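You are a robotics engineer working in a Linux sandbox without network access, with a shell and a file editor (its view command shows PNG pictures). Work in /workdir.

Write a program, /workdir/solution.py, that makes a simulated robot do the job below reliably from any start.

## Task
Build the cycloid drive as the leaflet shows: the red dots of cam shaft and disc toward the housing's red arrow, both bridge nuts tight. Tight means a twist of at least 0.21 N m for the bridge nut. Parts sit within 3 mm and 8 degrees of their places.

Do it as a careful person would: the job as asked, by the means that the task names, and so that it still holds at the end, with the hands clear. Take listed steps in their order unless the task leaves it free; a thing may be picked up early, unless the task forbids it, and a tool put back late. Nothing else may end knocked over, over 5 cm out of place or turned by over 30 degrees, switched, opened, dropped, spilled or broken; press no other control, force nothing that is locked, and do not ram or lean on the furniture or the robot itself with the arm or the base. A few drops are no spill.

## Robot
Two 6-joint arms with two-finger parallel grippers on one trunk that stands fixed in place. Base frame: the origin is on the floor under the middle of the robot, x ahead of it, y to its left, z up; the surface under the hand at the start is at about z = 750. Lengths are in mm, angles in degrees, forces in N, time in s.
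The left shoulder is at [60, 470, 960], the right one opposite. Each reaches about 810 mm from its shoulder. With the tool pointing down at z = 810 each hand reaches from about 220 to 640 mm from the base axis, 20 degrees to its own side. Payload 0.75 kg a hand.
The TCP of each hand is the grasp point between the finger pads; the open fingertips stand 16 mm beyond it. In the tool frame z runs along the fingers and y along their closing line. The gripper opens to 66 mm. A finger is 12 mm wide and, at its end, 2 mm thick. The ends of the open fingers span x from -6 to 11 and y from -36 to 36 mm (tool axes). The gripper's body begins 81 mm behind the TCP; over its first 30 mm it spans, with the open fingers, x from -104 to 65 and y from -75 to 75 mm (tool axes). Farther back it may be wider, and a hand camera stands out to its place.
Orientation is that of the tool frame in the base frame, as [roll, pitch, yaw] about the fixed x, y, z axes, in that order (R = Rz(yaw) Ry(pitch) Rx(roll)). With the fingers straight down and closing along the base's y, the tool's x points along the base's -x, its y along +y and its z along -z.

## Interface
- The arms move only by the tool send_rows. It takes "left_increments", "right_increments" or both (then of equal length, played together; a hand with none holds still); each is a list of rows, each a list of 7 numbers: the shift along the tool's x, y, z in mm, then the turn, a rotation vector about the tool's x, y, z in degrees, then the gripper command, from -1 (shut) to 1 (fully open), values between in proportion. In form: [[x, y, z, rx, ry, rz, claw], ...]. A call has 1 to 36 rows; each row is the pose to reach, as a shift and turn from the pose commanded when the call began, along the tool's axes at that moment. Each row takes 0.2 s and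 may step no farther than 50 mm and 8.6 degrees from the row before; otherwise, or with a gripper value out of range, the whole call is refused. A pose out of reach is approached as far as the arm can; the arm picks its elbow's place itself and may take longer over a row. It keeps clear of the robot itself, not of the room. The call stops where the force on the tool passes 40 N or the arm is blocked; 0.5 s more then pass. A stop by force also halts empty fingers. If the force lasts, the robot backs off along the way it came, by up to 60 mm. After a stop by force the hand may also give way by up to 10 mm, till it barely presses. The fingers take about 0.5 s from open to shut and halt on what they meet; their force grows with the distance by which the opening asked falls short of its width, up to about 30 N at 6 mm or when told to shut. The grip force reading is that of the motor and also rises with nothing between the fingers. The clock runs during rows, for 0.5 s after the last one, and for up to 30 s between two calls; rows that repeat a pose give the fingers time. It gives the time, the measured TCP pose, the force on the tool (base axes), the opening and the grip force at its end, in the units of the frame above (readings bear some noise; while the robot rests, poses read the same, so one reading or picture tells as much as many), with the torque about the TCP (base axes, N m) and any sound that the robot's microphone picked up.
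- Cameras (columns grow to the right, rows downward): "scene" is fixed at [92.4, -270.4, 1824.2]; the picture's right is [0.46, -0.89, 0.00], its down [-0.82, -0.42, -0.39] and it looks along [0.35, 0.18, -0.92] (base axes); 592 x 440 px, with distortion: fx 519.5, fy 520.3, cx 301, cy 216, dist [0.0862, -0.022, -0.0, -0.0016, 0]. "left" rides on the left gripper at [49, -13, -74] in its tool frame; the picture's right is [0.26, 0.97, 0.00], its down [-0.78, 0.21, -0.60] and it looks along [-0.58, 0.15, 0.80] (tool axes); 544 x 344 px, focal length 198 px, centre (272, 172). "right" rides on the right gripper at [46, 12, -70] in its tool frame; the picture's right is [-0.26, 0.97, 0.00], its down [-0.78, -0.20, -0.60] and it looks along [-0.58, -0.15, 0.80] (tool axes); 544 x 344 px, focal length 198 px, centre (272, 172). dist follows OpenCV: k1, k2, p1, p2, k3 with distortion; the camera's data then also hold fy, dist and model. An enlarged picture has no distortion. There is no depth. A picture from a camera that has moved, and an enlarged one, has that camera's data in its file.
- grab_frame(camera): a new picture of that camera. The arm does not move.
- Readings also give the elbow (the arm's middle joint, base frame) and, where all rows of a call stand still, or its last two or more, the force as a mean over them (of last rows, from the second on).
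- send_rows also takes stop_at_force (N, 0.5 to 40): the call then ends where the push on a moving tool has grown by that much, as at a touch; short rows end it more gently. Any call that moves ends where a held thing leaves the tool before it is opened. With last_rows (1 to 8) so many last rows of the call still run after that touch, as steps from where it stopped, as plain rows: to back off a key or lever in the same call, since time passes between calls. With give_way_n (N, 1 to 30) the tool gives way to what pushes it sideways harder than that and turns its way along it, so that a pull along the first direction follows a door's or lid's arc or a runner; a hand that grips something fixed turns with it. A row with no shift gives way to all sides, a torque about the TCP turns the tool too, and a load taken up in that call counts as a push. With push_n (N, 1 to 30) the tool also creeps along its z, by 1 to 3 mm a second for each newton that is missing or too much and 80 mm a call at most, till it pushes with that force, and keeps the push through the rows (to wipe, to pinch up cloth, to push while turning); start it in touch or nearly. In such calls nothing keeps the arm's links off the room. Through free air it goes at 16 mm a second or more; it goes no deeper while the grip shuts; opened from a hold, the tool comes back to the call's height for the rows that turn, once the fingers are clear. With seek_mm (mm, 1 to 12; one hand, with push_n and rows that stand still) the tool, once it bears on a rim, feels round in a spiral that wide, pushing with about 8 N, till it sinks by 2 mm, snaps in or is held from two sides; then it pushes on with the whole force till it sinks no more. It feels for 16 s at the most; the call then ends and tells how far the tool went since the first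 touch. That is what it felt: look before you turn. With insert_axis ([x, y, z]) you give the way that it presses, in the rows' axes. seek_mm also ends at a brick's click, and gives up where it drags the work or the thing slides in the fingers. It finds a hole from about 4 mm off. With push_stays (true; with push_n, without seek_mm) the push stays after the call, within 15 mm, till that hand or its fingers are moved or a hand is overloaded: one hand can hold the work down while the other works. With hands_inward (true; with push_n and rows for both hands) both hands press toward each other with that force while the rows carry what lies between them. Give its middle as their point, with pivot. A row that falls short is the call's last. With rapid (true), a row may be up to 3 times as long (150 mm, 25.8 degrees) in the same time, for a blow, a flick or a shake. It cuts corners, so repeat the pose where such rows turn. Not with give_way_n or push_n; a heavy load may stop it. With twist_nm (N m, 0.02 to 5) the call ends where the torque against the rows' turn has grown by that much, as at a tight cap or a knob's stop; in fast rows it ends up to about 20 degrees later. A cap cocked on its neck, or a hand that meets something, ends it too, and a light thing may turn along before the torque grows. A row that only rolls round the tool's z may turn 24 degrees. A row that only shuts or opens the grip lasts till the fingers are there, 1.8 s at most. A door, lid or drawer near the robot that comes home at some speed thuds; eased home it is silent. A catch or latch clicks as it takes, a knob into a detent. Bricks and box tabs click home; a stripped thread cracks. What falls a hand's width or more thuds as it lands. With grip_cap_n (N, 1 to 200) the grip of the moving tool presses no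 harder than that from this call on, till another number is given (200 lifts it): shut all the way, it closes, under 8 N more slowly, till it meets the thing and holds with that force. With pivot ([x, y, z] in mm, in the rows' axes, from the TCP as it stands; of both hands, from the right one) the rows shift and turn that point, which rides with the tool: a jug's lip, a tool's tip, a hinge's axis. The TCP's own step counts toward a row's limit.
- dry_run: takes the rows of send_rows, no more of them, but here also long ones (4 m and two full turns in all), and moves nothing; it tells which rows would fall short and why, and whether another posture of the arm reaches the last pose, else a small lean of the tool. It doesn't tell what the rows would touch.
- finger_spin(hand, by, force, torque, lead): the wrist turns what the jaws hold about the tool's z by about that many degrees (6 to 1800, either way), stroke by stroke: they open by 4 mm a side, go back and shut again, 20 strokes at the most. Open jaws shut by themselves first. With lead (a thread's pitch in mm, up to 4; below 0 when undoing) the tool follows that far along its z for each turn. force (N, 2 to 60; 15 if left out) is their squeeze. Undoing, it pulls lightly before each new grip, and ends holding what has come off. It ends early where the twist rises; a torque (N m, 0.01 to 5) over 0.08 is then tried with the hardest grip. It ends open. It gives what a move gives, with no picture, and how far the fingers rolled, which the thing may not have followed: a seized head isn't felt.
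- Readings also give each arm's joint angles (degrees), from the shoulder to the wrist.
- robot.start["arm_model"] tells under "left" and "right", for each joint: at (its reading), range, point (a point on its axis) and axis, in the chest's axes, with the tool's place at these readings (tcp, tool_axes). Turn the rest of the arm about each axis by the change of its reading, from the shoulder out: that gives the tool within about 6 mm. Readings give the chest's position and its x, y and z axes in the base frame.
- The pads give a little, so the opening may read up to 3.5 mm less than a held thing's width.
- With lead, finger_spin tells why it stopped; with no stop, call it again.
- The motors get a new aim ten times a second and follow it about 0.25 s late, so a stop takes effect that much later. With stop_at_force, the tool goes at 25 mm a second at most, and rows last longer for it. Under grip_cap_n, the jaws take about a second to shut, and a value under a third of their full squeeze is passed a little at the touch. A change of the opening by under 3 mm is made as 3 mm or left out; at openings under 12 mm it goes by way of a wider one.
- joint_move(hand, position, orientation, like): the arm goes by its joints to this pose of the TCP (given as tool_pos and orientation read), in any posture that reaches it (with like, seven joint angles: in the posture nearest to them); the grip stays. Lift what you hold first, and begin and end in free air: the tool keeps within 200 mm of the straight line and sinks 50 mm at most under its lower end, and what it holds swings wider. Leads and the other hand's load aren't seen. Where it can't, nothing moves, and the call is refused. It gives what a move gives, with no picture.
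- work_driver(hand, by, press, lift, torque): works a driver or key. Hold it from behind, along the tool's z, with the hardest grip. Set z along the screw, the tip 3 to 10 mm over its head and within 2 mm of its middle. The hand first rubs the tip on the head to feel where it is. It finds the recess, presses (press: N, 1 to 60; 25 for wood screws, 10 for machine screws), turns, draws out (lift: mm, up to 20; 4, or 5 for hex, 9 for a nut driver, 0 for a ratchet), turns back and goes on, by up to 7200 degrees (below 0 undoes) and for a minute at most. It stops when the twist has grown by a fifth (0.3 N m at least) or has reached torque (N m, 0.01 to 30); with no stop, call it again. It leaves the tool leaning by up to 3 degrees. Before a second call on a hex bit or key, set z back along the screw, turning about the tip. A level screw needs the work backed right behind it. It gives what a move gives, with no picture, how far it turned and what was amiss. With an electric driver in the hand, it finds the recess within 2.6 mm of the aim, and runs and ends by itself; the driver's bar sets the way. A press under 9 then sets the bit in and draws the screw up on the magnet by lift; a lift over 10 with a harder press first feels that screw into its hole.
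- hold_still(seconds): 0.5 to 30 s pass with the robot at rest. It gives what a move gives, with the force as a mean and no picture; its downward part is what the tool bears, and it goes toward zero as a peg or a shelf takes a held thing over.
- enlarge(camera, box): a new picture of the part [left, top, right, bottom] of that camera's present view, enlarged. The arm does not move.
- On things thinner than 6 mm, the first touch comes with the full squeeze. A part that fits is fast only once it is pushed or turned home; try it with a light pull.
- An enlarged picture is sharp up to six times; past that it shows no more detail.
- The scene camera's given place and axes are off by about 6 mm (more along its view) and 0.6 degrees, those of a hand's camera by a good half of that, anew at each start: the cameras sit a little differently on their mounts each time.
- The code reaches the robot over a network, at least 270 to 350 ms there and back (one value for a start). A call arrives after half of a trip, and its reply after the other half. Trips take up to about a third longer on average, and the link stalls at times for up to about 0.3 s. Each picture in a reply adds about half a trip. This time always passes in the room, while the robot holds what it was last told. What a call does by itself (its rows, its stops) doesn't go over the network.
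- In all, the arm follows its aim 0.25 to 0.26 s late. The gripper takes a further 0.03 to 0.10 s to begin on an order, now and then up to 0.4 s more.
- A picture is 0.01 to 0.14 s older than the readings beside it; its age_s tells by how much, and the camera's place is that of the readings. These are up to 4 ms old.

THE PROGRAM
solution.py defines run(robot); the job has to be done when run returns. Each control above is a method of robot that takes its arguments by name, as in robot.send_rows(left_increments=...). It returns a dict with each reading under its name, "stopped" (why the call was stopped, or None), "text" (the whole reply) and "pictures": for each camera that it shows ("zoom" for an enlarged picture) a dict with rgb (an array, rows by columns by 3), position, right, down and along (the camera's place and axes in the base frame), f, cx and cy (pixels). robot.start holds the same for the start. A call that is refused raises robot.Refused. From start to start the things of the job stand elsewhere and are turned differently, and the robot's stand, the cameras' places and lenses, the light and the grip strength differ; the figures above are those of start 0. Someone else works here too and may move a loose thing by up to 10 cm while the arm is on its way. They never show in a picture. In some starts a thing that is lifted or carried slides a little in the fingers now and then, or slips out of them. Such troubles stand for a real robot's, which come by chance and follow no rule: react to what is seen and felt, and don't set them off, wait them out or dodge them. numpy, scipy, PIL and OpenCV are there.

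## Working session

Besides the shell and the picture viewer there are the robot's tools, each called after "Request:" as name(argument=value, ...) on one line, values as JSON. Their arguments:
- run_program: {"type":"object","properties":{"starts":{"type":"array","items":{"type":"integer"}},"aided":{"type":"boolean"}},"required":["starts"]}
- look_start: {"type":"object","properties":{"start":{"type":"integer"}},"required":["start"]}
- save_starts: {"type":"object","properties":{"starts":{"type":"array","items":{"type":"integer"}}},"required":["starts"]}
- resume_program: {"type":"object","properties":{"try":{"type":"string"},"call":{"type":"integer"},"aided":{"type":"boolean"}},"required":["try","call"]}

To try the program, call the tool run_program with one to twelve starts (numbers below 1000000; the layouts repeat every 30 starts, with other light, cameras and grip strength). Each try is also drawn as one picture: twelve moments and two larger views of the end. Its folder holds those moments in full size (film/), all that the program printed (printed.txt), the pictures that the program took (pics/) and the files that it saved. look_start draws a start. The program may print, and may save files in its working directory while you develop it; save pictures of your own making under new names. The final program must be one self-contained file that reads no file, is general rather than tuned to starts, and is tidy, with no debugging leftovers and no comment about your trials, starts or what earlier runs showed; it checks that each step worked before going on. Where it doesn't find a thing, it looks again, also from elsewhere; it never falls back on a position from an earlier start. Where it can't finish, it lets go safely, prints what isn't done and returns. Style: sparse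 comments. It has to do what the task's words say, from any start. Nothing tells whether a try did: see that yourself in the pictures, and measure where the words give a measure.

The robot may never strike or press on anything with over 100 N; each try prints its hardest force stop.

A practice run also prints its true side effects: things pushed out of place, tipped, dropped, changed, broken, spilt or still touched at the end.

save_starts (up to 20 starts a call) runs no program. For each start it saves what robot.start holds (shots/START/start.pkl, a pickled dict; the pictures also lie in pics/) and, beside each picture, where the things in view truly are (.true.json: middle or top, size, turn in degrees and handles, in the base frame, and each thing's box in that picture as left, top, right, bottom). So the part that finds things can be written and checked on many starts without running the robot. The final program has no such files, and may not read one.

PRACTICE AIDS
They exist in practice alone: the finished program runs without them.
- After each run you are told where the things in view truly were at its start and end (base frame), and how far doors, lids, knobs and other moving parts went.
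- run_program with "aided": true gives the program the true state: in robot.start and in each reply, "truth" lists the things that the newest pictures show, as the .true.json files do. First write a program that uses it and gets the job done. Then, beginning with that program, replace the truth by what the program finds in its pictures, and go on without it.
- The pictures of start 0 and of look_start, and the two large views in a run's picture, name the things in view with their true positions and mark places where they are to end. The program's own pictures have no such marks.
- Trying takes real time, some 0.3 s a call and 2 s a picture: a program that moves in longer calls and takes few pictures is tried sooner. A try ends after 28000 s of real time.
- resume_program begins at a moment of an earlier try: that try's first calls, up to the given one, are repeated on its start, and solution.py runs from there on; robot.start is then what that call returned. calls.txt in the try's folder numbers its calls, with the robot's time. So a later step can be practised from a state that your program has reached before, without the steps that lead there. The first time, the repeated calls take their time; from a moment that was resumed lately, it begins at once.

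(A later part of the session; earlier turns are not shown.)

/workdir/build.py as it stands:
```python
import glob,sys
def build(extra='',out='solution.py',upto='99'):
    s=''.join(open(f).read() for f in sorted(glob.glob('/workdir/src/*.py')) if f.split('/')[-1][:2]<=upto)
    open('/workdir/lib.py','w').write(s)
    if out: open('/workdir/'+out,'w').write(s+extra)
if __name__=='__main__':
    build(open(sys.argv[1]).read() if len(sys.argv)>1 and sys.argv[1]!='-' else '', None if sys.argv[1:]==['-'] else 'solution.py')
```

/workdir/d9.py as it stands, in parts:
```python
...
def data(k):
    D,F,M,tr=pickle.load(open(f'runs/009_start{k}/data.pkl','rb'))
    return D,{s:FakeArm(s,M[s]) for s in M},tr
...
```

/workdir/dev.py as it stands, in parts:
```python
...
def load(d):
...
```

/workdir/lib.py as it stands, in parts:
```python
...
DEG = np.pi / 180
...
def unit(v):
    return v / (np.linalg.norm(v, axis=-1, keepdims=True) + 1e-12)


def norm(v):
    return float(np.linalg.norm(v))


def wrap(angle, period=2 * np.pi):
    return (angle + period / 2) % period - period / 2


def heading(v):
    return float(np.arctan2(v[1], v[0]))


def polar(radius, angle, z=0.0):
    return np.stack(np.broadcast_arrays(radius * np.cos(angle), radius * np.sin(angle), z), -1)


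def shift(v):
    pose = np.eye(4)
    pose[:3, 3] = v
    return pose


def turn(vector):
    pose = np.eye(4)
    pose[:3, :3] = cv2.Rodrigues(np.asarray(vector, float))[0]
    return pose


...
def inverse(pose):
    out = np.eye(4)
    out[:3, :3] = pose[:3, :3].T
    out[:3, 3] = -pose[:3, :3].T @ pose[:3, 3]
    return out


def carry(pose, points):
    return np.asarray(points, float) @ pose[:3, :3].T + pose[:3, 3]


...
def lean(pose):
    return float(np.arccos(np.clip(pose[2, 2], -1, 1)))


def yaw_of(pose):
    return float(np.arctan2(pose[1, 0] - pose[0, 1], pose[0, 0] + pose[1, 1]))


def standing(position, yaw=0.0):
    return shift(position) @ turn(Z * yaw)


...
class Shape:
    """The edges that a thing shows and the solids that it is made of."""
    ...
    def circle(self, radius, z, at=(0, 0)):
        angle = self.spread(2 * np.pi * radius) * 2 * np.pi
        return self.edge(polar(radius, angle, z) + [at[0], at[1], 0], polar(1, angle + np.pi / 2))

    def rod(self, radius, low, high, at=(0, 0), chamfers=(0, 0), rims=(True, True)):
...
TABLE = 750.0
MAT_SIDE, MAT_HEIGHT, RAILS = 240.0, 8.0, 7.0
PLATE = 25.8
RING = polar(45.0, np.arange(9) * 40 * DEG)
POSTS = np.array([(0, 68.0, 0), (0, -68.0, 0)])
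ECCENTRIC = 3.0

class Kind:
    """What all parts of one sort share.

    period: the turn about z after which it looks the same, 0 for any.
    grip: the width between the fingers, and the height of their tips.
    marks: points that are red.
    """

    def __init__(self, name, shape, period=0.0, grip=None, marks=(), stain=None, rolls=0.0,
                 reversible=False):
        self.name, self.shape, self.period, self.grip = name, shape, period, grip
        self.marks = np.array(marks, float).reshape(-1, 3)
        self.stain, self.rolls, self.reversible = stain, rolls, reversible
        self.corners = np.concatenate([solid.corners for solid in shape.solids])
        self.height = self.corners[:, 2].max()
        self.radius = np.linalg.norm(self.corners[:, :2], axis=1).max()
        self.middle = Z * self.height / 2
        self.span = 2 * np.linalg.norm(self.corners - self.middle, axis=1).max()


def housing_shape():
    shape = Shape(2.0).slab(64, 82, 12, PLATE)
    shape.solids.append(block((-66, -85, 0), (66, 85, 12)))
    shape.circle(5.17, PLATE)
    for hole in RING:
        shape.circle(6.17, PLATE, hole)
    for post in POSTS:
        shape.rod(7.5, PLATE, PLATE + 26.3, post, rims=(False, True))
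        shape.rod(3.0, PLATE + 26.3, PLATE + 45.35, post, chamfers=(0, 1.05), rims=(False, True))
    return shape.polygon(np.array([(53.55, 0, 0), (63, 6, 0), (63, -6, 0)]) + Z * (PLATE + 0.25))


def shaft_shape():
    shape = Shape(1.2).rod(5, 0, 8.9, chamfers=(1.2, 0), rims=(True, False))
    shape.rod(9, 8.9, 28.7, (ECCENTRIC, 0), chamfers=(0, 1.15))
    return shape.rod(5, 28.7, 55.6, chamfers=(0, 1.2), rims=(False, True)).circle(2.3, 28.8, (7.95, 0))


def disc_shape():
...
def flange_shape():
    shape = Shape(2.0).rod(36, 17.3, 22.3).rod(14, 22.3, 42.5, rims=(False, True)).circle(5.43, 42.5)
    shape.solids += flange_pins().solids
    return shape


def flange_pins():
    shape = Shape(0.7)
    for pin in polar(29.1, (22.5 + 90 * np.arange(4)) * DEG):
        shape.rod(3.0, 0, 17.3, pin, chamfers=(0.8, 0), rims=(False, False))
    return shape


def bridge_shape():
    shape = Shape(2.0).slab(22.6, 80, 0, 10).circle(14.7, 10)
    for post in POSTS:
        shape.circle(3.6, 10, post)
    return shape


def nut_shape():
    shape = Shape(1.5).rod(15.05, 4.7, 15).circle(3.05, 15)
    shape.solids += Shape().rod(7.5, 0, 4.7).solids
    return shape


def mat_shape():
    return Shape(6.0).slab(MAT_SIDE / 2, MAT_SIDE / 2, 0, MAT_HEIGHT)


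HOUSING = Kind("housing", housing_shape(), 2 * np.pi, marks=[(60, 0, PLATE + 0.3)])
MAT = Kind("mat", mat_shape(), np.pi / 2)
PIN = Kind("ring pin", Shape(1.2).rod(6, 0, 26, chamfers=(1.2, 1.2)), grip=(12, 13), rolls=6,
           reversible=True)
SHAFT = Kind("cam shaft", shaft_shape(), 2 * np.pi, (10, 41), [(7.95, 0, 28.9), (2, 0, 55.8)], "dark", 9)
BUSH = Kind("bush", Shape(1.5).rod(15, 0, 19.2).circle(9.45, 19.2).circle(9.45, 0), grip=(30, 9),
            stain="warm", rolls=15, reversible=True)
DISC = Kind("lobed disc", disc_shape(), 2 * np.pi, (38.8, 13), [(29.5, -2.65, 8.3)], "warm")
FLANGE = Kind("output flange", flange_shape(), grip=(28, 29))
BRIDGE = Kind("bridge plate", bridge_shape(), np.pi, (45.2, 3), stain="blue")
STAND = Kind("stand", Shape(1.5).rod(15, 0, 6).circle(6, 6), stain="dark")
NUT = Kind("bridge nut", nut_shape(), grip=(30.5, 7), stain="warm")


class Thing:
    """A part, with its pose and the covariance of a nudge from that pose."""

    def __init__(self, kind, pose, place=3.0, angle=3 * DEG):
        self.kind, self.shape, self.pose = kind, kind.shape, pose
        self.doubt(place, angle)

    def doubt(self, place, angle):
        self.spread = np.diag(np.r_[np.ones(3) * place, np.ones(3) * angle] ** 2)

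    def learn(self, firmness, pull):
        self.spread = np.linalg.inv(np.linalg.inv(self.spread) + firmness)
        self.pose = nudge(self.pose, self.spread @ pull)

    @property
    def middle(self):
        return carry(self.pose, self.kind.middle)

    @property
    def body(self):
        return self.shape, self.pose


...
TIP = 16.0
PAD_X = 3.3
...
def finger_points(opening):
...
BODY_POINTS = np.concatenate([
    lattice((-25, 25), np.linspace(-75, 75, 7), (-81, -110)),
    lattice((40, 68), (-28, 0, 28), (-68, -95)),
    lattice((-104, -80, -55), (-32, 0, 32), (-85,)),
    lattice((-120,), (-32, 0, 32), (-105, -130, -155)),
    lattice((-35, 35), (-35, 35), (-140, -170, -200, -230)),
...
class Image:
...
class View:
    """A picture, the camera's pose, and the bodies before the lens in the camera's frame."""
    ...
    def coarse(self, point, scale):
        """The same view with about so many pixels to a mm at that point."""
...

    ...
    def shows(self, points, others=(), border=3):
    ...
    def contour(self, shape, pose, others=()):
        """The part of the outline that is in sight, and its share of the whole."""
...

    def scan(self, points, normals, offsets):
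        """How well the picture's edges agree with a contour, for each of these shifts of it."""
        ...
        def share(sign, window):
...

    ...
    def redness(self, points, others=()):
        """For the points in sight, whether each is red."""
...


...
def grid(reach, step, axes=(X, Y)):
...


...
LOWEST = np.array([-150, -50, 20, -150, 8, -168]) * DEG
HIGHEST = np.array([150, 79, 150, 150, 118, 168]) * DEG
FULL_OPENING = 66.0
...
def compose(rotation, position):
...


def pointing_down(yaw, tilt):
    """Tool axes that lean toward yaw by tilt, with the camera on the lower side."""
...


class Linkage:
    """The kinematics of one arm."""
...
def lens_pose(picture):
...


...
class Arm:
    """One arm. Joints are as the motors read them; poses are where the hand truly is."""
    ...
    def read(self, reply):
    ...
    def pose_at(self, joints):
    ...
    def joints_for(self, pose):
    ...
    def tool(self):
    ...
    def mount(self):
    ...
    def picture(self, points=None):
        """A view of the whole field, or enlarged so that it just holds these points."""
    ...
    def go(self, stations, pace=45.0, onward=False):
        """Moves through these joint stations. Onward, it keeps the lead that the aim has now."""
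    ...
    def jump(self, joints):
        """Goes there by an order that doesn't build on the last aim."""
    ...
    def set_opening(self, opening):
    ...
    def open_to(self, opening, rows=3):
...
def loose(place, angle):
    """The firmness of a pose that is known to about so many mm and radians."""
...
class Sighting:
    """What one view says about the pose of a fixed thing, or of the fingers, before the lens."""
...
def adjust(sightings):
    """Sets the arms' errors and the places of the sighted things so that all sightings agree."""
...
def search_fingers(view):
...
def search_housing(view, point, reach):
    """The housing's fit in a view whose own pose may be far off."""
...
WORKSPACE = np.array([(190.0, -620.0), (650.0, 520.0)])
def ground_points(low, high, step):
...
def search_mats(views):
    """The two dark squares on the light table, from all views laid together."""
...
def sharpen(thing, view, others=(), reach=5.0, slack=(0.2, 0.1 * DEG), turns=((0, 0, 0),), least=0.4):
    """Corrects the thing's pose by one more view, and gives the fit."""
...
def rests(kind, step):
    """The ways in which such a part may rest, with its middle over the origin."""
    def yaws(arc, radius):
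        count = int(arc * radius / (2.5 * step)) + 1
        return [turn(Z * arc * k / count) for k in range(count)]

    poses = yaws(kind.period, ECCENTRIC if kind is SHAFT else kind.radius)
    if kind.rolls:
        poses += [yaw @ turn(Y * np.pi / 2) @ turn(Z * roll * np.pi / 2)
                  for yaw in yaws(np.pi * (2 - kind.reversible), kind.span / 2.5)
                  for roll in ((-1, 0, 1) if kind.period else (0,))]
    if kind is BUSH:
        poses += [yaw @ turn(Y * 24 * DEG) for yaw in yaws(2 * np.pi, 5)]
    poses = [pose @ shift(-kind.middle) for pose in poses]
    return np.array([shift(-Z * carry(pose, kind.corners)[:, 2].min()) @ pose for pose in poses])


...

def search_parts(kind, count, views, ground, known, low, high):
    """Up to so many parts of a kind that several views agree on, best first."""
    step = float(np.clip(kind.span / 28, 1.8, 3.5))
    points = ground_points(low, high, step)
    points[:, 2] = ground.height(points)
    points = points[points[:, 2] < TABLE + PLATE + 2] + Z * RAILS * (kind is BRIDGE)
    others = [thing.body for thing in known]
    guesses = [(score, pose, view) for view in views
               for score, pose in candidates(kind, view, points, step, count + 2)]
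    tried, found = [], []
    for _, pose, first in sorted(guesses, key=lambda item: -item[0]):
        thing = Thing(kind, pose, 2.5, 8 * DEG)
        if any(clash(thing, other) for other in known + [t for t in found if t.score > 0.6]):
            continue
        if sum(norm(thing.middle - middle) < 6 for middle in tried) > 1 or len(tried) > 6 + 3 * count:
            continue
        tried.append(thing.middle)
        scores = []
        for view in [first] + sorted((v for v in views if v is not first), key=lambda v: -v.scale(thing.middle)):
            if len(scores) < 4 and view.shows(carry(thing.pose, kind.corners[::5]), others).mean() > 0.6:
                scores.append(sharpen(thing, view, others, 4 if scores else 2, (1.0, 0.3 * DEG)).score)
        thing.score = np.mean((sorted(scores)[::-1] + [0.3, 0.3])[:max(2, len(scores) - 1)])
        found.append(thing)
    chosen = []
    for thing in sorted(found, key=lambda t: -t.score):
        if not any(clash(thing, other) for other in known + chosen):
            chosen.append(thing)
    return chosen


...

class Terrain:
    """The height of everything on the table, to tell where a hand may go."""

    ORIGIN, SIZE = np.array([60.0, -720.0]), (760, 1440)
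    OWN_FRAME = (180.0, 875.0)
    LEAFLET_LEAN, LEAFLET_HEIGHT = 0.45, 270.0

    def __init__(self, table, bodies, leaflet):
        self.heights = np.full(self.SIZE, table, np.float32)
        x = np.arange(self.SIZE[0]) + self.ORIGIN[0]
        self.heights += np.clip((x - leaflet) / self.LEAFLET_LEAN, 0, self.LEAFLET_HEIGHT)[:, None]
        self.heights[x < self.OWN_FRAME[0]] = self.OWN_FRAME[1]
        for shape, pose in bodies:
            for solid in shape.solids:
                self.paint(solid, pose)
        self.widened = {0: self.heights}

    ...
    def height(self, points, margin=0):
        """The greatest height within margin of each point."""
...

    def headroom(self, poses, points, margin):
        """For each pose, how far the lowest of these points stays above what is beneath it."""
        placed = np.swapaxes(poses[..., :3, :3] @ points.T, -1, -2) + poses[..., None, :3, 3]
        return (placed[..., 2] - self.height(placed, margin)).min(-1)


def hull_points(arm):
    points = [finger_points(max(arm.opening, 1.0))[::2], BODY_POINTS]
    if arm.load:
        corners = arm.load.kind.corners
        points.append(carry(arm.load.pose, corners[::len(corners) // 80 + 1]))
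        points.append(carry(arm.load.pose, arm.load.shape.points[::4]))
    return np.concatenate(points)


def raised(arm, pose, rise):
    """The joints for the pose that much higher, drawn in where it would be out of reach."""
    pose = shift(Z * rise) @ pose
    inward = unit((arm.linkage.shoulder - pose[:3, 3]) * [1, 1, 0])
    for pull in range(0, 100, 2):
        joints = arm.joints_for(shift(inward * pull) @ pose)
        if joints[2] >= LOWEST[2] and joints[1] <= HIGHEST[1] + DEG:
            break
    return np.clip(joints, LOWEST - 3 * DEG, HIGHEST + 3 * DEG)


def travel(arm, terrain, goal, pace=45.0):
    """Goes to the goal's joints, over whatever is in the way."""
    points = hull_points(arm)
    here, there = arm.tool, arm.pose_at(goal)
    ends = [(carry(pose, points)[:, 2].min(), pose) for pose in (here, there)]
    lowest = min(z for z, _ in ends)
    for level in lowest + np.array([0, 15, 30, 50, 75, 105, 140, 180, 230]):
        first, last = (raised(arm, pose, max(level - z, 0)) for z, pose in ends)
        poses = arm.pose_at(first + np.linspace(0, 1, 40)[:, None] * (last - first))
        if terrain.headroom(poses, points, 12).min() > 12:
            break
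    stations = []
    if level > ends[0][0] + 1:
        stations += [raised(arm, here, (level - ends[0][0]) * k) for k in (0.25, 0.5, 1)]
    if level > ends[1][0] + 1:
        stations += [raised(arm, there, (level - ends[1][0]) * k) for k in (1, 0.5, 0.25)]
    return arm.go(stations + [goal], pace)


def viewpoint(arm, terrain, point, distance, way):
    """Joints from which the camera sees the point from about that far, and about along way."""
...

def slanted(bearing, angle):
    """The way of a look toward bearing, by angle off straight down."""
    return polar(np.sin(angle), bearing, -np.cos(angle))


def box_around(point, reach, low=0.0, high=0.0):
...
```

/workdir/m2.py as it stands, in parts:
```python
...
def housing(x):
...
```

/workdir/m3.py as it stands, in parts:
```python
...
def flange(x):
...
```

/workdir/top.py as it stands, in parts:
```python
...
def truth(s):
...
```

```bash
cd /workdir && python3 - <<'EOF'
s=open('src/20_parts.py').read()
old=s[s.index('class Kind:'):s.index('def housing_shape')]
new='''class Kind:
    """What all parts of one sort share.

    period: the turn about z after which it looks the same, 0 for any.
    width, level: the width between the fingers, and the height at which their tips hold it.
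    slant: a tilt of the hand that is still fine for fitting it.
    marks: points that are red.
    """

    def __init__(self, name, shape, period=0.0, width=0.0, level=0.0, slant=10 * DEG, marks=(), stain=None,
                 rolls=False, reversible=False):
        self.name, self.shape, self.period = name, shape, period
        self.width, self.level, self.slant = width, level, slant
        self.marks = np.array(marks, float).reshape(-1, 3)
        self.stain, self.rolls, self.reversible = stain, rolls, reversible
        self.corners = np.concatenate([solid.corners for solid in shape.solids])
        self.height = self.corners[:, 2].max()
        self.radius = np.linalg.norm(self.corners[:, :2], axis=1).max()
        self.middle = Z * self.height / 2
        self.span = 2 * np.linalg.norm(self.corners - self.middle, axis=1).max()


'''
s=s.replace(old,new)
old=s[s.index('HOUSING = Kind('):s.index('class Thing:')]
new='''HOUSING = Kind("housing", housing_shape(), 2 * np.pi, marks=[(60, 0, PLATE + 0.3)])
MAT = Kind("mat", mat_shape(), np.pi / 2)
STAND = Kind("stand", Shape(1.5).rod(15, 0, 6).circle(6, 6), stain="dark")
PIN = Kind("ring pin", Shape(1.2).rod(6, 0, 26, chamfers=(1.2, 1.2)), 0, 12, 13, 14 * DEG,
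           rolls=True, reversible=True)
SHAFT = Kind("cam shaft", shaft_shape(), 2 * np.pi, 10, 41, 20 * DEG, [(7.95, 0, 28.9), (2, 0, 55.8)], "dark",
             rolls=True)
BUSH = Kind("bush", Shape(1.5).rod(15, 0, 19.2).circle(9.45, 19.2).circle(9.45, 0), 0, 30, 9, 14 * DEG,
            stain="warm", rolls=True, reversible=True)
DISC = Kind("lobed disc", disc_shape(), 2 * np.pi, 38.8, 13, marks=[(29.5, -2.65, 8.3)], stain="warm")
FLANGE = Kind("output flange", flange_shape(), np.pi / 2, 28, 29)
BRIDGE = Kind("bridge plate", bridge_shape(), np.pi, 45.2, 3, stain="blue")
NUT = Kind("bridge nut", nut_shape(), 0, 30.5, 7, 4 * DEG, stain="warm")


'''
s=s.replace(old,new)
s=s.replace('''    def doubt(self, place, angle):
        self.spread = np.diag(np.r_[np.ones(3) * place, np.ones(3) * angle] ** 2)
''','''    def doubt(self, place, angle):
        self.spread = np.diag(np.r_[np.ones(3) * place, np.ones(3) * angle] ** 2)

    def turn_by(self, vector):
        self.pose = shift(self.middle) @ turn(vector) @ shift(-self.middle) @ self.pose
''')
s=s.replace('''    @property
    def body(self):''','''    @property
    def corners(self):
        return carry(self.pose, self.kind.corners)

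    @property
    def body(self):''')
open('src/20_parts.py','w').write(s)

s=open('src/48_find.py').read()
s=s.replace("poses = yaws(kind.period, ECCENTRIC if kind is SHAFT else kind.radius)","poses = yaws(kind.period, {SHAFT: ECCENTRIC, FLANGE: 0}.get(kind, kind.radius))")
s=s.replace("def search_parts(kind, count, views, ground, known, low, high):","def search_parts(kind, count, views, ground, known, area, ceiling):")
s=s.replace("""    points = ground_points(low, high, step)
    points[:, 2] = ground.height(points)
    points = points[points[:, 2] < TABLE + PLATE + 2]""","""    points = ground_points(*area, step)
    points[:, 2] = ground.height(points)
    points = points[points[:, 2] < ceiling]""")
s=s.replace("carry(thing.pose, kind.corners[::5])","thing.corners[::5]")
s+='''

def variants(thing):
    """The thing, and copies in the poses that it could be mistaken for."""
    axis, turns = thing.pose[:3, 2], [np.zeros(3)]
    if len(thing.kind.marks):
        turns += [axis * k * np.pi / 4 for k in range(1, 8)]
    if thing.kind is BUSH:
        turns += list(polar(14 * DEG, np.arange(6) * np.pi / 3))
    copies = [Thing(thing.kind, thing.pose, 3.0, 8 * DEG) for _ in turns]
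    for other, vector in zip(copies, turns):
        other.turn_by(vector)
    return copies


def scrutinise(thing, views, others):
    """Settles the thing's pose by close views, and tells how well they agree with it."""
    rated = []
    for other in variants(thing):
        fits = [sharpen(other, view, others, 7, (0.8, 0.3 * DEG)) for view in views]
        score = np.mean([fit.score for fit in fits])
        red = [v for fit in fits for v in fit.view.redness(carry(fit.pose, thing.kind.marks), [(thing.shape, fit.pose)])]
        rated.append((score + 0.2 * np.mean(red + [0]), score, other.pose))
    _, score, thing.pose = max(rated, key=lambda item: item[0])
    return score


def align_flange(flange, views, others):
    """Turns the flange's pose to where low views show its pins."""
    pins, spins, total = flange_pins(), np.arange(0, 90, 0.5) * DEG, 0
    for view in views:
        seen = Thing(FLANGE, flange.pose, 2.0, 0.5 * DEG)
        pose = sharpen(seen, view, others).pose
        small, plate = view.coarse(seen.middle, 2.0), Shape().rod(36, 17.3, 22.3)
        outlines = [small.contour(pins, pose @ turn(Z * spin), others + [(plate, pose)]) for spin in spins]
        total += np.array([len(points) and len(points) * small.scan(points, normals, np.zeros((1, 3)))[0]
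                           for points, normals, _ in outlines])
    flange.pose = flange.pose @ turn(Z * spins[np.argmax(total)])
    return total


def settle(thing, ground):
    """Puts the thing's pose squarely on the ground that it is nearest to."""
    kind, axis = thing.kind, thing.pose[:3, 2]
    levels = np.r_[ground.height(thing.corners), ground.height(thing.corners, 3)]
    upright = abs(axis[2]) > 0.7
    tip = np.cross(axis, unit(axis * (Z if upright else 1 - Z)))
    if norm(tip) < (12 if np.ptp(levels) < 1 else 4) * DEG and (upright or kind is not SHAFT):
        thing.turn_by(tip)
    if kind is BRIDGE:
        levels = np.r_[levels, levels + RAILS]
    rises = levels - thing.corners[:, 2].min()
    rise = rises[np.abs(rises).argmin()]
    thing.pose = shift(Z * rise * (abs(rise) < 5)) @ thing.pose
'''
open('src/48_find.py','w').write(s)

s=open('src/50_room.py').read()
old=s[s.index('    ORIGIN, SIZE'):s.index('        for shape, pose in bodies:')]
new='''    ORIGIN, SIZE = np.array([60.0, -760.0]), (760, 1520)
    OWN_FRAME = (180.0, 875.0)
    LEAFLET_LEAN, LEAFLET_HEIGHT = 0.45, 270.0

    def __init__(self, bodies, leaflet=np.inf, sides=(-np.inf, np.inf)):
        x, y = (np.arange(count) + first for count, first in zip(self.SIZE, self.ORIGIN))
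        self.heights = np.full(self.SIZE, TABLE, np.float32)
        self.heights[:, (y < sides[0]) | (y > sides[1])] = CLUTTER
        wall = TABLE + np.clip((x - leaflet) / self.LEAFLET_LEAN, 0, self.LEAFLET_HEIGHT)
        np.maximum(self.heights, wall[:, None], out=self.heights)
        self.heights[x < self.OWN_FRAME[0]] = self.OWN_FRAME[1]
'''
s=s.replace(old,new)
s=s.replace('''class Terrain:''','''CLUTTER = TABLE + 68


class Terrain:''')
s=s.replace('''    def headroom(self, poses, points, margin):''','''    def headroom(self, poses, points, margin, floor=TABLE):''')
s=s.replace("self.height(placed, margin)).min(-1)","np.maximum(self.height(placed, margin), floor)).min(-1)")
old=s[s.index('def hull_points'):s.index('def slanted')]
new='''def hull_points(arm):
    points = [finger_points(max(arm.opening, (arm.claw + 1) * FULL_OPENING / 2))[::2], BODY_POINTS]
    if arm.load:
        corners = arm.load.corners
        points += [corners[::len(corners) // 80 + 1], carry(arm.load.pose, arm.load.shape.points[::4])]
    return np.concatenate(points)


def raised(arm, pose, rise):
    """The joints for the pose that much higher, drawn in where it would be out of reach."""
    pose = shift(Z * rise) @ pose
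    inward = unit((arm.linkage.shoulder - pose[:3, 3]) * [1, 1, 0])
    for pull in range(0, 100, 2):
        joints = arm.joints_for(shift(inward * pull) @ pose)
        if joints[2] >= LOWEST[2] - 5 * DEG and joints[1] <= HIGHEST[1] + DEG:
            break
    return np.clip(joints, LOWEST - 5 * DEG, HIGHEST + 3 * DEG)


def travel(arm, terrain, goal):
    """Goes straight up, across above anything that may stand on the table, and down to the goal's joints."""
    points, ends = hull_points(arm), (arm.tool, arm.pose_at(goal))
    lows = np.array([carry(pose, points)[:, 2].min() for pose in ends])
    options = []
    for level in CLUTTER + np.array([25, 40, 55, 75, 100, 130, 165, 200]):
        rises = np.maximum(level - lows, 0)
        first, last = (raised(arm, pose, rise) for pose, rise in zip(ends, rises))
        poses = arm.pose_at(first + np.linspace(0, 1, 40)[:, None] * (last - first))
        options.append((min(terrain.headroom(poses, points, 15, CLUTTER).min(), 18), -level, *rises))
        if options[-1][0] == 18:
            break
    up, down = max(options)[2:]
    legs = [(raised(arm, ends[0], rise), pace) for rise, pace in ((15, 8), (45, 20), (up, 35)) if 1 < rise <= up]
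    legs += [(raised(arm, ends[1], rise), pace) for rise, pace in ((down, 45), (30, 30)) if 1 < rise <= down]
    arm.go(*zip(*legs, (goal, 20 if down > 1 else 45)))


def viewpoint(arm, terrain, point, distance, way):
    """Joints from which the camera sees the point from about that far, and about along way."""
    swing = heading(point - arm.linkage.shoulder)
    yaw, tilt, reach = (v.ravel() for v in np.meshgrid(
        swing + np.arange(-165, 166, 15) * DEG, np.arange(-30, 51, 10) * DEG, (1, 1.2, 1.5, 2)))
    lens = arm.mount[:3, 3]
    ray = unit(np.array([30 if way[2] < -0.55 else -70, 0, TIP]) - lens)
    axes = pointing_down(yaw, tilt)
    poses = compose(axes, point - axes @ lens - (axes @ ray) * (distance * reach)[:, None])
    joints = arm.joints_for(poses)
    cost = (np.arccos(np.clip(axes @ ray @ way, -1, 1)) / (10 * DEG) + 4 * (reach - 1)
            + np.abs(joints - arm.joints).max(1) / (90 * DEG) + np.abs(joints[:, 3]) / (60 * DEG))
    cost += 1e3 * (arm.leeway(joints) < 0) + 1e3 * (terrain.headroom(poses, hull_points(arm), 15, CLUTTER) < 18)
    return joints[cost.argmin()] if cost.min() < 1e3 else None


'''
s=s.replace(old,new)
open('src/50_room.py','w').write(s)
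EOF
cat > src/60_bench.py <<'EOF'


# ---------------------------------------------------------------- what is on the table

KIT = {BRIDGE: 1, DISC: 1, FLANGE: 1, NUT: 2, BUSH: 1, STAND: 1, SHAFT: 1, PIN: 9}


class Unfinished(Exception):
    """The job can't go on."""


class Bench:
    """Where everything is, and the looking that it takes to know it.

    Loose things have poses in the room, fitted ones in the housing's frame.
    """

    def __init__(self, robot):
        self.arms = [Arm(robot, "left"), Arm(robot, "right")]
        self.busy = None
        self.housing, self.mats, self.loose, self.fitted = None, [], [], []
        self.sightings, self.extent = [], None

    def assembly(self, pose=None, without=None):
        pose = self.housing.pose if pose is None else pose
        return [Thing(part.kind, pose @ part.pose) for part in self.fitted if part is not without]

    def things(self, without=None):
        fixed = [self.housing] + self.assembly(without=without) if self.housing else []
        return fixed + [thing for thing in self.loose if thing is not without]

    def bodies(self, without=None):
        return [thing.body for thing in self.things(without)]

    def ground(self):
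        return Terrain([thing.body for thing in self.mats + [self.housing]])

    def terrain(self, without=None):
        if self.extent is None:
            return Terrain([], 505)
        corners = np.concatenate([self.extent] + [thing.corners for thing in self.mats + self.things()])
        low, high = self.extent = np.array([corners.min(0), corners.max(0)])
        return Terrain([mat.body for mat in self.mats] + self.bodies(without), high[0] + 15, (low[1] - 90, high[1] + 90))

    def nearest(self, point):
        return min(self.arms, key=lambda arm: norm(point - arm.linkage.shoulder))

    def rest_joints(self, arm):
        return arm.joints_for(compose(pointing_down(0.0, 0.0), np.array([320, 480 * arm.sign, 985])))

    def use(self, arm):
        """Makes way for this arm by parking the other."""
        if self.busy not in (None, arm):
            travel(self.busy, self.terrain(), self.rest_joints(self.busy))
        self.busy = arm

    def look(self, arm, point, distance, bearing, slant, reach):
        """A view of what is within reach of the point. The bearing counts from the arm's own direction."""
        self.use(arm)
        if not arm.load:
            arm.set_opening(FULL_OPENING)
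        terrain, way = self.terrain(), slanted(heading(point - arm.linkage.shoulder) + bearing * DEG, slant * DEG)
        joints = viewpoint(arm, terrain, point, distance, way)
        if joints is None:
            return None
        travel(arm, terrain, joints)
        return arm.picture(box_around(point, reach))

    def sweep(self, area, bearings):
        """Views that together show the area once from each bearing."""
        views, points = [], ground_points(*area, 20) + Z * MAT_HEIGHT
        owners = np.array([self.nearest(point).sign for point in points])
        for arm in sorted(self.arms, key=lambda other: other is not self.busy):
            for bearing in bearings:
                left = points[owners == arm.sign]
                while len(left):
                    near = np.linalg.norm(left[:, None] - left, axis=2) < 100
                    if near.sum(1).max() < 6:
                        break
                    gain = near @ near.sum(1) ** -1.0 - np.linalg.norm(left - arm.tool[:3, 3], axis=1) / 2000
                    centre = left[near[gain.argmax()]].mean(0)
                    view = self.look(arm, centre, 260, bearing, 25, 85)
                    done = np.linalg.norm(left - centre, axis=1) <= np.linalg.norm(left - centre, axis=1).min() + 30
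                    if view:
                        views.append(view)
                        done |= view.shows(left, border=25) & view.shows(left + Z * 40, border=15)
                    left = left[~done]
        return views

    def calibrate_camera(self, arm):
        for point in (320, 480), (380, 400), (300, 300):
            self.look(arm, np.array([point[0], point[1] * arm.sign, TABLE]), 300, 0, 10, 200)
            arm.open_to(40)
            fit = search_fingers(arm.picture(carry(arm.tool, box_around(np.zeros(3), 34, -12, TIP))))
            if fit and fit.score > 0.45:
                self.sightings.append(Sighting(fit, None, (0.3, 0.2 * DEG)))
                adjust(self.sightings)
                return

    def find_housing(self):
        points = ground_points(*WORKSPACE + 60, 120) + Z * PLATE
        for point in sorted(points, key=lambda p: norm(p - [370, -70, TABLE])):
            view = self.look(self.nearest(point), point, 290, 0, 10, 110)
            fit = view and search_housing(view, point, 130)
            if fit and fit.score > 0.55 and fit.share > 0.4:
                self.housing = Thing(HOUSING, standing([*fit.pose[:2, 3], TABLE], yaw_of(fit.pose)))
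                self.sightings.append(Sighting(fit, self.housing, (0.5, 0.15 * DEG)))
                adjust(self.sightings)
                return
        raise Unfinished("the housing was not found")

    def calibrate_arm(self, arm):
        """Learns the arm's errors from views of the housing from all around."""
        count = 0
        for bearing, slant, distance in ((0, 20, 240), (70, 30, 190), (140, 25, 190), (-140, 25, 190),
                                         (-70, 40, 190), (0, 50, 200), (0, 5, 160)):
            centre = self.housing.pose[:3, 3] + Z * PLATE
            view = self.look(arm, centre, distance, bearing, slant, 65 if count else 90)
            fit = view and search_housing(view, centre, 60 if count < 3 else 24)
            if fit and fit.score > 0.55 and fit.share > 0.4:
                self.sightings.append(Sighting(fit, self.housing, (0.5, 0.15 * DEG)))
                adjust(self.sightings)
                count += 1
        return count >= 4

    def survey(self):
        for arm in self.arms:
            arm.jump(self.rest_joints(arm))
        for arm in self.arms:
            self.calibrate_camera(arm)
        self.find_housing()
        for arm in self.arms[::-1]:
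            if not self.calibrate_arm(arm):
                self.find_housing()
                self.calibrate_arm(arm)
        views = self.sweep(WORKSPACE, (50, -50))
        self.mats = search_mats(views)
        for mat in self.mats:
            for view in views:
                if view.shows(carry(mat.pose, mat.shape.points)).mean() > 0.15:
                    sharpen(mat, view, [self.housing.body], 5, (1.5, 0.3 * DEG))
            mat.pose = standing([*mat.pose[:2, 3], TABLE], yaw_of(mat.pose))
        for kind in KIT:
            self.collect(kind, views, WORKSPACE, TABLE + MAT_HEIGHT + 1)
        self.extent = self.housing.corners

    def missing(self, kind):
        held = [arm.load for arm in self.arms if arm.load]
        return KIT[kind] - sum(thing.kind is kind for thing in self.loose + self.fitted + held)

    def collect(self, kind, views, area, ceiling):
        """Adds the missing parts of a kind that these views show, with a closer look where in doubt."""
        ground, count = self.ground(), self.missing(kind)
        for thing in search_parts(kind, count, views, ground, self.things(), area, ceiling)[:count + 2]:
            plain = thing.score > 0.62 and ground.height(thing.middle) <= TABLE + MAT_HEIGHT + 1
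            if self.missing(kind) and thing.score > 0.38 and (plain or self.study(thing)):
                settle(thing, ground)
                self.loose.append(thing)

    def study(self, thing):
        """Looks closely from two sides, and tells whether the thing is there."""
        arm, others, kind = self.nearest(thing.middle), self.bodies(thing), thing.kind
        views = []
        for bearing in (60, -60, 0, 130):
            view = len(views) < 2 and self.look(arm, thing.middle, 170, bearing, 30, kind.span / 2 + 8)
            if view and view.shows(thing.corners, others).mean() > 0.6:
                views.append(view)
        if not views or scrutinise(thing, views, others) < 0.48:
            return False
        settle(thing, self.ground())
        if kind is FLANGE:
            views = [self.look(arm, thing.pose[:3, 3] + Z * 15, 220, bearing, 62, 42) for bearing in (-45, 0, 45)]
            align_flange(thing, [view for view in views if view], others)
        return True

    def search(self, kind, point):
        """Looks for a missing part around the point, and then everywhere."""
        around = np.array([np.maximum(point[:2] - 135, WORKSPACE[0] - 30), np.minimum(point[:2] + 135, WORKSPACE[1] + 70)])
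        count = self.missing(kind)
        for area, bearings in ((around, (45, -45)), (WORKSPACE + [[0], [50]], (100, 0)), (WORKSPACE, (-100, 30))):
            self.collect(kind, self.sweep(area, bearings), area, TABLE + PLATE + 1)
            if self.missing(kind) < count:
                return
        raise Unfinished(f"a {kind.name} was not found")

    def free_spots(self, thing):
        """Level places with room to put the thing down, well within the part of the table that is in use."""
        terrain, room = self.terrain(thing), int(thing.kind.span / 2 + 18)
        corners = np.concatenate([other.corners[:, :2] for other in self.mats + [self.housing]])
        planes, points = ConvexHull(corners).equations, ground_points(*WORKSPACE, 10)
        points[:, 2] = terrain.height(points)
        rim = points[:, None] + polar(room - 6, np.arange(12) * np.pi / 6)
        points = points[((points[:, :2] @ planes[:, :2].T + planes[:, 2]).max(1) < -15)
                        & (terrain.height(points, room) - terrain.height(rim).min(1) < 1)
                        & (points[:, 2] < TABLE + MAT_HEIGHT + 1)]
        spots = []
        while len(points) and len(spots) < 24:
            spots.append(points[np.linalg.norm(points - self.housing.pose[:3, 3], axis=1).argmin()])
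            points = points[np.linalg.norm(points - spots[-1], axis=1) > 45]
        return spots
EOF
cat > src/70_plan.py <<'EOF'


# ---------------------------------------------------------------- choosing grips

TILTS = np.array([0, 7, -7, 14, -14, 21, -21, 30, -30, 38, -38, 45, -45, 52, -52, 70, -70, 90, -90]) * DEG
SPINS = np.arange(24) * 15 * DEG
SNUG, ROOMY = 7.0, 16.0


def holds(kind, phase=0.0):
    """Tool poses in the part's frame that hold it, by tilt and spin."""
    tilts = TILTS[np.abs(TILTS) < (91 if kind.rolls else 31) * DEG, None]
    axes = pointing_down(phase + SPINS, tilts)
    pad = np.zeros((len(tilts), 1, 3, 1))
    pad[..., 0, 0] = 0.5 if kind is NUT else PAD_X
    pad[..., 2, 0] = TIP - np.interp(np.abs(tilts), (45 * DEG, 90 * DEG), (0.7, 3.5))
    return compose(axes, Z * kind.level - (axes @ pad)[..., 0])


def tilt_of(holds):
    return np.arccos(np.clip(-holds[..., 2, 2], -1, 1))


def strain(arm, terrain, tools, width, rise):
    """How ill each tool pose suits the arm and the room; infinite where it can't be taken from rise above."""
    joints = arm.joints_for(tools)
    leeway = np.minimum(arm.leeway(joints), arm.leeway(arm.joints_for(shift(Z * rise) @ tools)) + 3 * DEG)
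    cost, good = np.full(leeway.shape, np.inf), (leeway > 0) & (tilt_of(tools) < 56 * DEG)
    tools, joints, leeway = tools[good], joints[good], leeway[good]
    snug, roomy, body = (terrain.headroom(tools, points, margin) for points, margin in (
        (finger_points(width + SNUG), 1), (finger_points(width + ROOMY), 4), (BODY_POINTS, 12)))
    cost[good] = (np.where((snug > 0.3) & (body > 4), 0, np.inf) + 3 * (roomy < 0.3) + 2 * (body < 14)
                  + 2 * np.maximum(1 - leeway / (8 * DEG), 0) + (tilt_of(tools) / (35 * DEG)) ** 2
                  + np.abs(joints[:, 3]) / (90 * DEG) + np.abs(joints[:, 5]) / (240 * DEG))
    return cost


class Seat:
    """A part's final pose in the housing's frame, and the heights above it at which the part meets others."""

    def __init__(self, position, yaw, gates):
        self.pose, self.gates = standing(position + Z * PLATE, yaw), gates


class Plan:
    """The least strain with which each grip brings a part to a seat, by way of stops where it is put down."""

    def __init__(self, bench, thing, seats, detours):
        self.bench, self.kind, self.terrain = bench, thing.kind, bench.terrain(thing)
        kind, up = thing.kind, thing.pose[2, :3]
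        self.holds = holds(kind, heading(up) if kind is SHAFT and norm(up[:2]) > 0.5 else 0.0)
        self.rise = seats[0].gates[0] + 14
        stops = [(bench.housing.pose @ seat.pose, 0, seat) for seat in seats]
        if detours:
            spots = bench.free_spots(thing)
            stops += [(shift(spot), 25 if kind is SHAFT else 4, None) for spot in spots]
            if kind.rolls and abs(up[2]) < 0.7:
                flat = turn(Y * np.pi / 2) @ shift(-kind.middle)
                flat = shift(-Z * carry(flat, kind.corners)[:, 2].min()) @ flat
                stops += [(standing(spot, yaw) @ flat, 8, None) for spot in spots[::3] for yaw in SPINS[::3]]
        nodes = []
        for pose, fee, seat in stops:
            table = self.table(self.terrain, pose, self.rise if seat else 20)
            for k, spin in enumerate(SPINS):
                wrong = abs(wrap(spin, kind.period)) if kind.period else 0
                value = np.inf if not seat else 0 if wrong < DEG else 3 + wrong if kind is SHAFT else np.inf
                if not seat or value < np.inf:
                    nodes.append((pose @ turn(Z * spin), np.roll(table, -k, -1), fee, value, seat))
        self.poses, costs, self.fees, self.values, self.seats = (np.array(column) for column in zip(*nodes))
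        self.seated = np.array([seat is not None for seat in self.seats])
        awkward = self.seated[:, None, None, None] * (tilt_of(self.holds) / kind.slant) ** 2
        for _ in range(3 if detours else 1):
            self.onward = (costs + awkward + (self.fees + self.values)[:, None, None, None]).min(0)
            self.values = np.where(self.seated, self.values, (costs + self.onward).min((1, 2, 3)))

    def table(self, terrain, pose, rise):
        cost = np.array([strain(arm, terrain, pose @ self.holds, self.kind.width, rise) for arm in self.bench.arms])
        if self.kind is BRIDGE:
            cost[..., np.abs(np.sin(SPINS)) > 0.01] = np.inf
        return cost

    def best_grip(self, thing):
        """The cost, the arm and the hold for picking the thing up, and the thing's pose with the end up that suits."""
        terrain, poses, options = self.bench.terrain(thing), [thing.pose], []
        if self.kind.reversible:
            poses.append(thing.pose @ shift(2 * self.kind.middle) @ turn(X * np.pi))
        for pose in poses:
            if self.kind.reversible and abs(pose[2, 2]) < 0.7:
                pose = pose @ turn(Z * heading(pose[2, :3]))
            cost = self.table(terrain, pose, 20) + self.onward
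            side, *hold = np.unravel_index(cost.argmin(), cost.shape)
            options.append((cost.min(), self.bench.arms[side], self.holds[tuple(hold)], pose))
        return min(options, key=lambda item: item[0])

    def best_stop(self, arm):
        """Where to take what the arm holds: a pose, and its seat if it is one."""
        hold = inverse(arm.load.pose)
        cost = self.fees + self.values + self.seated * (tilt_of(hold) / self.kind.slant) ** 2
        for which, rise in ((self.seated, self.rise), (~self.seated, 20)):
            cost[which] += strain(arm, self.terrain, self.poses[which] @ hold, self.kind.width, rise)
        best = cost.argmin()
        return (self.poses[best], self.seats[best]) if cost[best] < np.inf else (None, None)
EOF
python3 build.py -
cat > e6.py <<'EOF'
# mats of the 30 layouts from the scene pictures
from lib import *
import pickle
from top import truth
M={}
for s in range(30):
    if s==0: p=pickle.load(open('runs/009_start0/data.pkl','rb')); 
    try: st=pickle.load(open(f'shots/{s}/start.pkl','rb'))
    except Exception as e: print(s,e); continue
    p=st['pictures']['scene']; K=np.array([[p['f'],0,p['cx']],[0,p.get('fy',p['f']),p['cy']],[0,0,1]]); K2=np.array([[p['f'],0,p['cx']],[0,p['f'],p['cy']],[0,0,1]])
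    im=cv2.undistort(p['rgb'],K,np.array(p.get('dist',[0]*5),float),None,K2)
    v=View(Image(im),p['f'],(p['cx']-.5,p['cy']-.5),lens_pose(p)); mats=search_mats([v]); T=truth(s)
    print(s,[(m.pose[:2,3].round().tolist(),round(wrap(yaw_of(m.pose),np.pi/2)/DEG)) for m in mats],len(T),sum(t['name']=='ring pin' for t in T))
    M[s]=[m.pose for m in mats]
pickle.dump(M,open('mats30.pkl','wb'))
EOF
python3 e6.py
```

```text
0 [([454.0, -425.0], -6), ([460.0, 148.0], 0)] 16 9
1 [([394.0, 241.0], 0), ([406.0, -374.0], -6)] 16 9
2 [([391.0, -422.0], 3), ([391.0, 145.0], 0)] 16 9
3 [([448.0, 238.0], 0), ([466.0, -344.0], 0)] 16 9
4 [([436.0, 241.0], 0), ([421.0, -347.0], -3)] 16 9
5 [([463.0, -257.0], 9), ([460.0, 298.0], 0)] 16 9
6 [([505.0, -395.0], 3), ([496.0, 193.0], 3)] 16 9
7 [([400.0, 109.0], -12), ([388.0, -452.0], 6)] 16 9
8 [([478.0, -422.0], 6), ([496.0, 142.0], 0)] 16 9
9 [([505.0, 190.0], 0), ([553.0, -191.0], -30)] 16 9
10 [([349.0, 181.0], 6), ([364.0, -362.0], 0)] 16 9
11 [([361.0, -428.0], -3), ([352.0, 193.0], 0)] 16 9
12 [([421.0, -419.0], 3), ([394.0, 181.0], 0)] 16 8
13 [([343.0, 142.0], 0), ([346.0, -440.0], 0)] 16 9
14 [([388.0, -410.0], -9), ([400.0, 199.0], 0)] 16 9
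15 [([409.0, 184.0], 0), ([427.0, -407.0], -6)] 16 9
16 [([391.0, 181.0], 0), ([394.0, -443.0], 6)] 16 9
17 [([346.0, 184.0], 0), ([346.0, -419.0], 6)] 16 9
18 [([400.0, -389.0], 6), ([415.0, 181.0], 0)] 16 9
19 [([379.0, 292.0], 0), ([388.0, -326.0], 12)] 16 9
20 [([352.0, -428.0], 9), ([334.0, 142.0], 0)] 16 8
21 [([349.0, -323.0], 0), ([349.0, 247.0], 0)] 16 9
22 [([340.0, 262.0], -3), ([355.0, -329.0], 0)] 16 9
23 [([439.0, 277.0], 3), ([442.0, -293.0], -12)] 16 9
24 [([346.0, 160.0], 0), ([352.0, -428.0], 3)] 16 9
25 [([391.0, 304.0], 0), ([379.0, -284.0], 3)] 16 9
26 [([400.0, 298.0], 0), ([415.0, -329.0], 0)] 16 9
27 [([394.0, 139.0], 0), ([406.0, -452.0], 0)] 16 9
28 [([352.0, 235.0], 0), ([361.0, -371.0], -3)] 16 9
29 [([400.0, -332.0], -9), ([403.0, 232.0], 0)] 16 9
```

```bash
cd /workdir && cat > e7.py <<'EOF'
from lib import *
import pickle,time,sys
from top import truth
np.set_printoptions(precision=1,suppress=True,linewidth=170)
M=pickle.load(open('mats30.pkl','rb'))
class FA(Arm):
    def __init__(s,side): s.side=side; s.sign=1 if side=='left' else -1; s.linkage=Linkage((60,470*s.sign,960)); s.errors=np.zeros(18); s.load=None
KINDS={k.name:k for k in (PIN,SHAFT,DISC,FLANGE,BRIDGE,NUT)}; KINDS['bronze bush']=BUSH
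def bench_for(s):
    b=Bench.__new__(Bench); b.arms=[FA('left'),FA('right')]; b.fitted=[]; b.loose=[]; b.busy=None
    T=truth(s); b.mats=[Thing(MAT,p) for p in M[s]]
    if s==9: b.mats[1].pose=standing([505,-420,750])
    for t in T:
        if t['name']=='drive housing': b.housing=Thing(HOUSING,standing([*t['centre'][:2],750],(t['yaw']-90)*DEG))
        if t['name'] in KINDS:
            k=KINDS[t['name']]; R=turn(Z*(t['yaw']-90)*DEG)
            if t['tilt']>80: R=turn(Z*(t['yaw']+90)*DEG)@turn(Y*np.pi/2)
            th=Thing(k,shift(t['centre'])@R@shift(-k.middle)); th.low=t['foot_top_z'][0]; th.tilt=t['tilt']; b.loose.append(th)
    for m in b.mats:
        def bad(d):
            back=inverse(shift(d)@m.pose); n=0
            for t in b.loose:
                c=np.abs(carry(back,t.corners)[:,:2]).max(1)
                if c.min()>150: continue
                if t.tilt in(0,90): n+=max(0,120-c.min()) if t.low<753 else max(0,np.abs(carry(back,t.middle)[:2]).max()-117)
            return n+norm(d)*.05
        m.pose=shift(min(grid(20,2),key=bad))@m.pose
    b.extent=b.housing.corners; g=b.ground()
    for t in b.loose:
        if t.tilt in(0,90): settle(t,g)
    left=max(b.mats,key=lambda m:m.pose[1,3]); b.loose.append(Thing(STAND,shift([left.pose[0,3]-48,left.pose[1,3]-76,758])))
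    return b
def sim(b,kind,seats,log):
    for n in range(4):
        things=[t for t in b.loose if t.kind is kind]
        if not things: return None
        for det in (False,True):
            p=Plan(b,things[0] if not det else min(things,key=lambda t:abs(t.pose[2,2])),seats,det); o=[(*p.best_grip(t),t) for t in things]; c,arm,hold,pose,t=min(o,key=lambda x:x[0])
            if c<7: break
        if c==np.inf: log.append(f'FAIL[{t.middle} {lean(t.pose)/DEG:.0f}]'); b.loose.remove(t); return None
        arm.load=Thing(kind,inverse(hold)); b.loose.remove(t); to,seat=p.best_stop(arm); arm.load=None
        log.append(f"{arm.side[0]}{tilt_of(hold)/DEG:.0f}"+('' if seat else '~' if lean(to)<.5 else '_')+(f'({c:.0f})' if c>9 else ''))
        if seat: b.fitted.append(Thing(kind,inverse(b.housing.pose)@to)); return seat
        b.loose.append(Thing(kind,to))
    log.append('LOOP')
if __name__=='__main__':
  for s in map(int,sys.argv[1:]):
    b=bench_for(s); log=[]; t0=time.time(); seats=[Seat(h-8*Z,0,(8,)) for h in RING]
    for i in range(9):
        r=sim(b,PIN,seats,log)
        if r: seats.remove(r)
    for kind,st in ((SHAFT,Seat(-8.9*Z,0,(8.9,))),(BUSH,Seat(3*X,0,(46.7,19.8))),(DISC,Seat(3*X,0,(19.2,))),(FLANGE,Seat(2.7*Z,0,(26.7,))),(BRIDGE,Seat(26.3*Z,0,(19,)))):
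        log.append('|'); sim(b,kind,[st],log)
    for post in POSTS:
        log.append('|'); b.loose+=[] if any(t.kind is NUT for t in b.loose) else [nut]; nut=[t for t in b.loose if t.kind is NUT][0]; sim(b,NUT,[Seat(post+45*Z,0,(.3,))],log)
    print(s,f'{time.time()-t0:.0f}s',*log,flush=True)
EOF
python3 e7.py $(seq 0 14) > e2a.txt 2>&1 & python3 e7.py $(seq 15 29) > e2b.txt 2>&1; wait; cat e2a.txt e2b.txt
```

```text
0 10s l21 l21 l7~ r0 l7~ r0 l7~ r0 l7~ r0 l7~ r0 l52~(14) r7 FAIL[[485. 287. 756.] 90] | r38 | r0 | r0 | r0 | r7 | l7~ r0 | l7~ r0
1 4s l0 l0 l0 l0 l0 l0 l7 l7 l52~(14) l7 | r45(17) | l0 | r0 | r0 | r7 | l0 | l0
2 12s r21 l30 l0~ r0 l0~ r0 l0~ r0 l0~ r0 l0~ r0 l0~ r0 FAIL[[269. 173. 756.] 90] | l90_(18) r38(9) | r30 | r0 | r0 | r0 | l0~ r0 | l0~ r0
3 6s l7 l7 l7 l7 l14 l14 l21 l52~(14) r0 l90_(18) r45~(10) r7 | l14 | l14 | r7 | r14 | r14 | l7~ r0 | l0
4 3s l0 l0 l0 l0 l0 l0 l7 l7 l14 | l0 | l14 | r0 | r0 | r0 | l7 | l0
5 5s l0 l0 l0 l0 l0 l7 l7 l7 l90_(18) l52~(9) l7 | | l0 | r0 | r0 | r0 | l0 | l14~ l0
6 8s l21 l21 l0~ r7 l0~ r7 l0~ r7 l0~ r7 l0~ r7 l0~ r7 l7~ r7 | l30(9) | r14 | r0 | r0 | r7 | l0~ r7 | l0~(17) r14(13)
7 6s l14 l21 r21 r30 l0~ r0 l0~ r0 l0~ r0 l0~ r0 l0~ r0 | r7 | r14 | r0 | r0 | r0 | l0~ r0 | l0~ r0
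8 7s r21 l30 l30 r30 l14~ r0 l14~ r0 l14~ r0 l14~ r0 l14~ r0 | l38 | r21 | r0 | r0 | r7 | l14~ r7 | l14~ r0
9 10s l0~ r7 l0~ r7 l0~ r7 l0~ r7 l0~ r7 l14~ r7 l0~ r7 l0~ r7 l14~ r7 | r30 | l30~ r7 | r0 | r0 | r7 | l7~ r7 | l7~ r7
10 9s l7 l7 l7 l14 l14 l0~ r0 l14~ r0 l52_(23) r45~(11) r0 FAIL[[214. 135. 756.] 90] | r21 | l14 | r7 | r0 | r7 | l0~ r0 | l0~ r0
11 4s l0 l0 l7 l7 l14 l14 l14 l21 l52~(16) r14 | r0 | l7 | r0 | r0 | r7 | l14~ r0 | l0
12 6s l14 l14 l21 r21 l21 l0~ r0 l0~ r0 l52~(16) r0 | r0 | l30 | r0 | r0 | r7 | l0~ r0 | l0~ r0
13 5s r7 l14 l21 l14 r21 l21 l0~ r0 l0~ r0 l14~ r0 | r38(12) | l30 | r0 | r0 | r0 | l0~ r0 | l7
14 7s l14 l14 l14 l21 l21 l0~ r0 l0~ r0 l52~(13) r0 l90_(17) r45~ r0 | l21 | l21 | r0 | r0 | r7 | l0~ r0 | l7
15 8s l14 l14 l14 l21 l21 l0~ r0 l0~ r0 l0~ r0 l52~(14) r0 | r21 | r14 | r0 | r0 | r0 | l0~ r0 | l0~ r0
16 10s l14 l14 l14 l21 l0~ r0 l0~ r0 l0~ r0 l0~ r0 l45~(17) r0 | r7 | l21 | r0 | r0 | r7 | l7~ r0 | l7~ r0
17 4s l0 l0 l7 l7 l14 l14 l21 l21 l21~ r7 | r0 | l14 | r0 | r0 | r7 | l7~ r0 | l0
18 8s l7 l14 l14 l21 l0~ r0 l0~ r0 l0~ r0 l0~ r0 l0~ r0 | r7 | l21 | r0 | r0 | r0 | l7~ r0 | l7~ r0
19 5s l0 l0 l0 l0 l0 l7 l14 l14 l90_(20) l45~(11) l7 | l0 | l0 | r0 | r0 | r0 | l0 | l7
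20 5s l14 l14 l21 r14 l21 l0~ r0 l0~ r0 l14~ r0 | | r14 | r0 | r0 | r7 | l14~ r0 | l14~ r0
21 6s l0 l0 l0 l7 l7 l7 l14 l90_(22) l45~(10) l14 l52_(28) l38~(11) r7 | l0 | l7 | r0 | r0 | r0 | l7~ r0 | l0
22 5s l0 l0 l0 l0 l7 l7 l7 l7 l90_(18) l45~(10) l7 | l0 | l0 | r0 | r0 | r7 | l0 | l14~ r0
23 3s l0 l0 l0 l0 l7 l7 l14 l14 l14 | l7 | l7 | r0 | r0 | r0 | l14~(9) r7 | l14~ l0
24 3s l7 l7 l14 l14 l14 l14 r21 l21 l14~ r0 | l14 | l14 | r21 | r0 | r7 | l7~ r0 | l0
25 5s l0 l0 l0 l0 l0 l7 l7 l52~(14) l7 l52~(15) l7 | l7 | l0 | r0 | r0 | r0 | l0 | l0
26 7s l0 l0 l0 l0 l7 l7 l52~(12) l14 l45~(16) l14 l90_(19) l38~(10) r7 | l0 | l7 | r0 | r0 | r0 | l0~(10) r7 | l0
27 6s l7 l7 l7 l14 l21 l14 l0~ r0 l0~ r0 l45~(16) r14 | FAIL[[552.  32. 762.] 90] | l21 | r0 | r0 | r0 | r21~ r0 | r21~ r0
28 4s l0 l0 l0 l0 l7 l7 l14 l21 FAIL[[265. 385. 756.] 90] | FAIL[[516. 231. 762.] 90] | l0 | r14 | r0 | r0 | l14~ r0 | l0
29 7s l7 l7 l14 l7 l14 l21 l21 l90_(19) l45~(11) r0 l90_(20) l45~(11) r0 | l21 | l21 | r0 | r0 | r0 | l0~ r0 | l7
```

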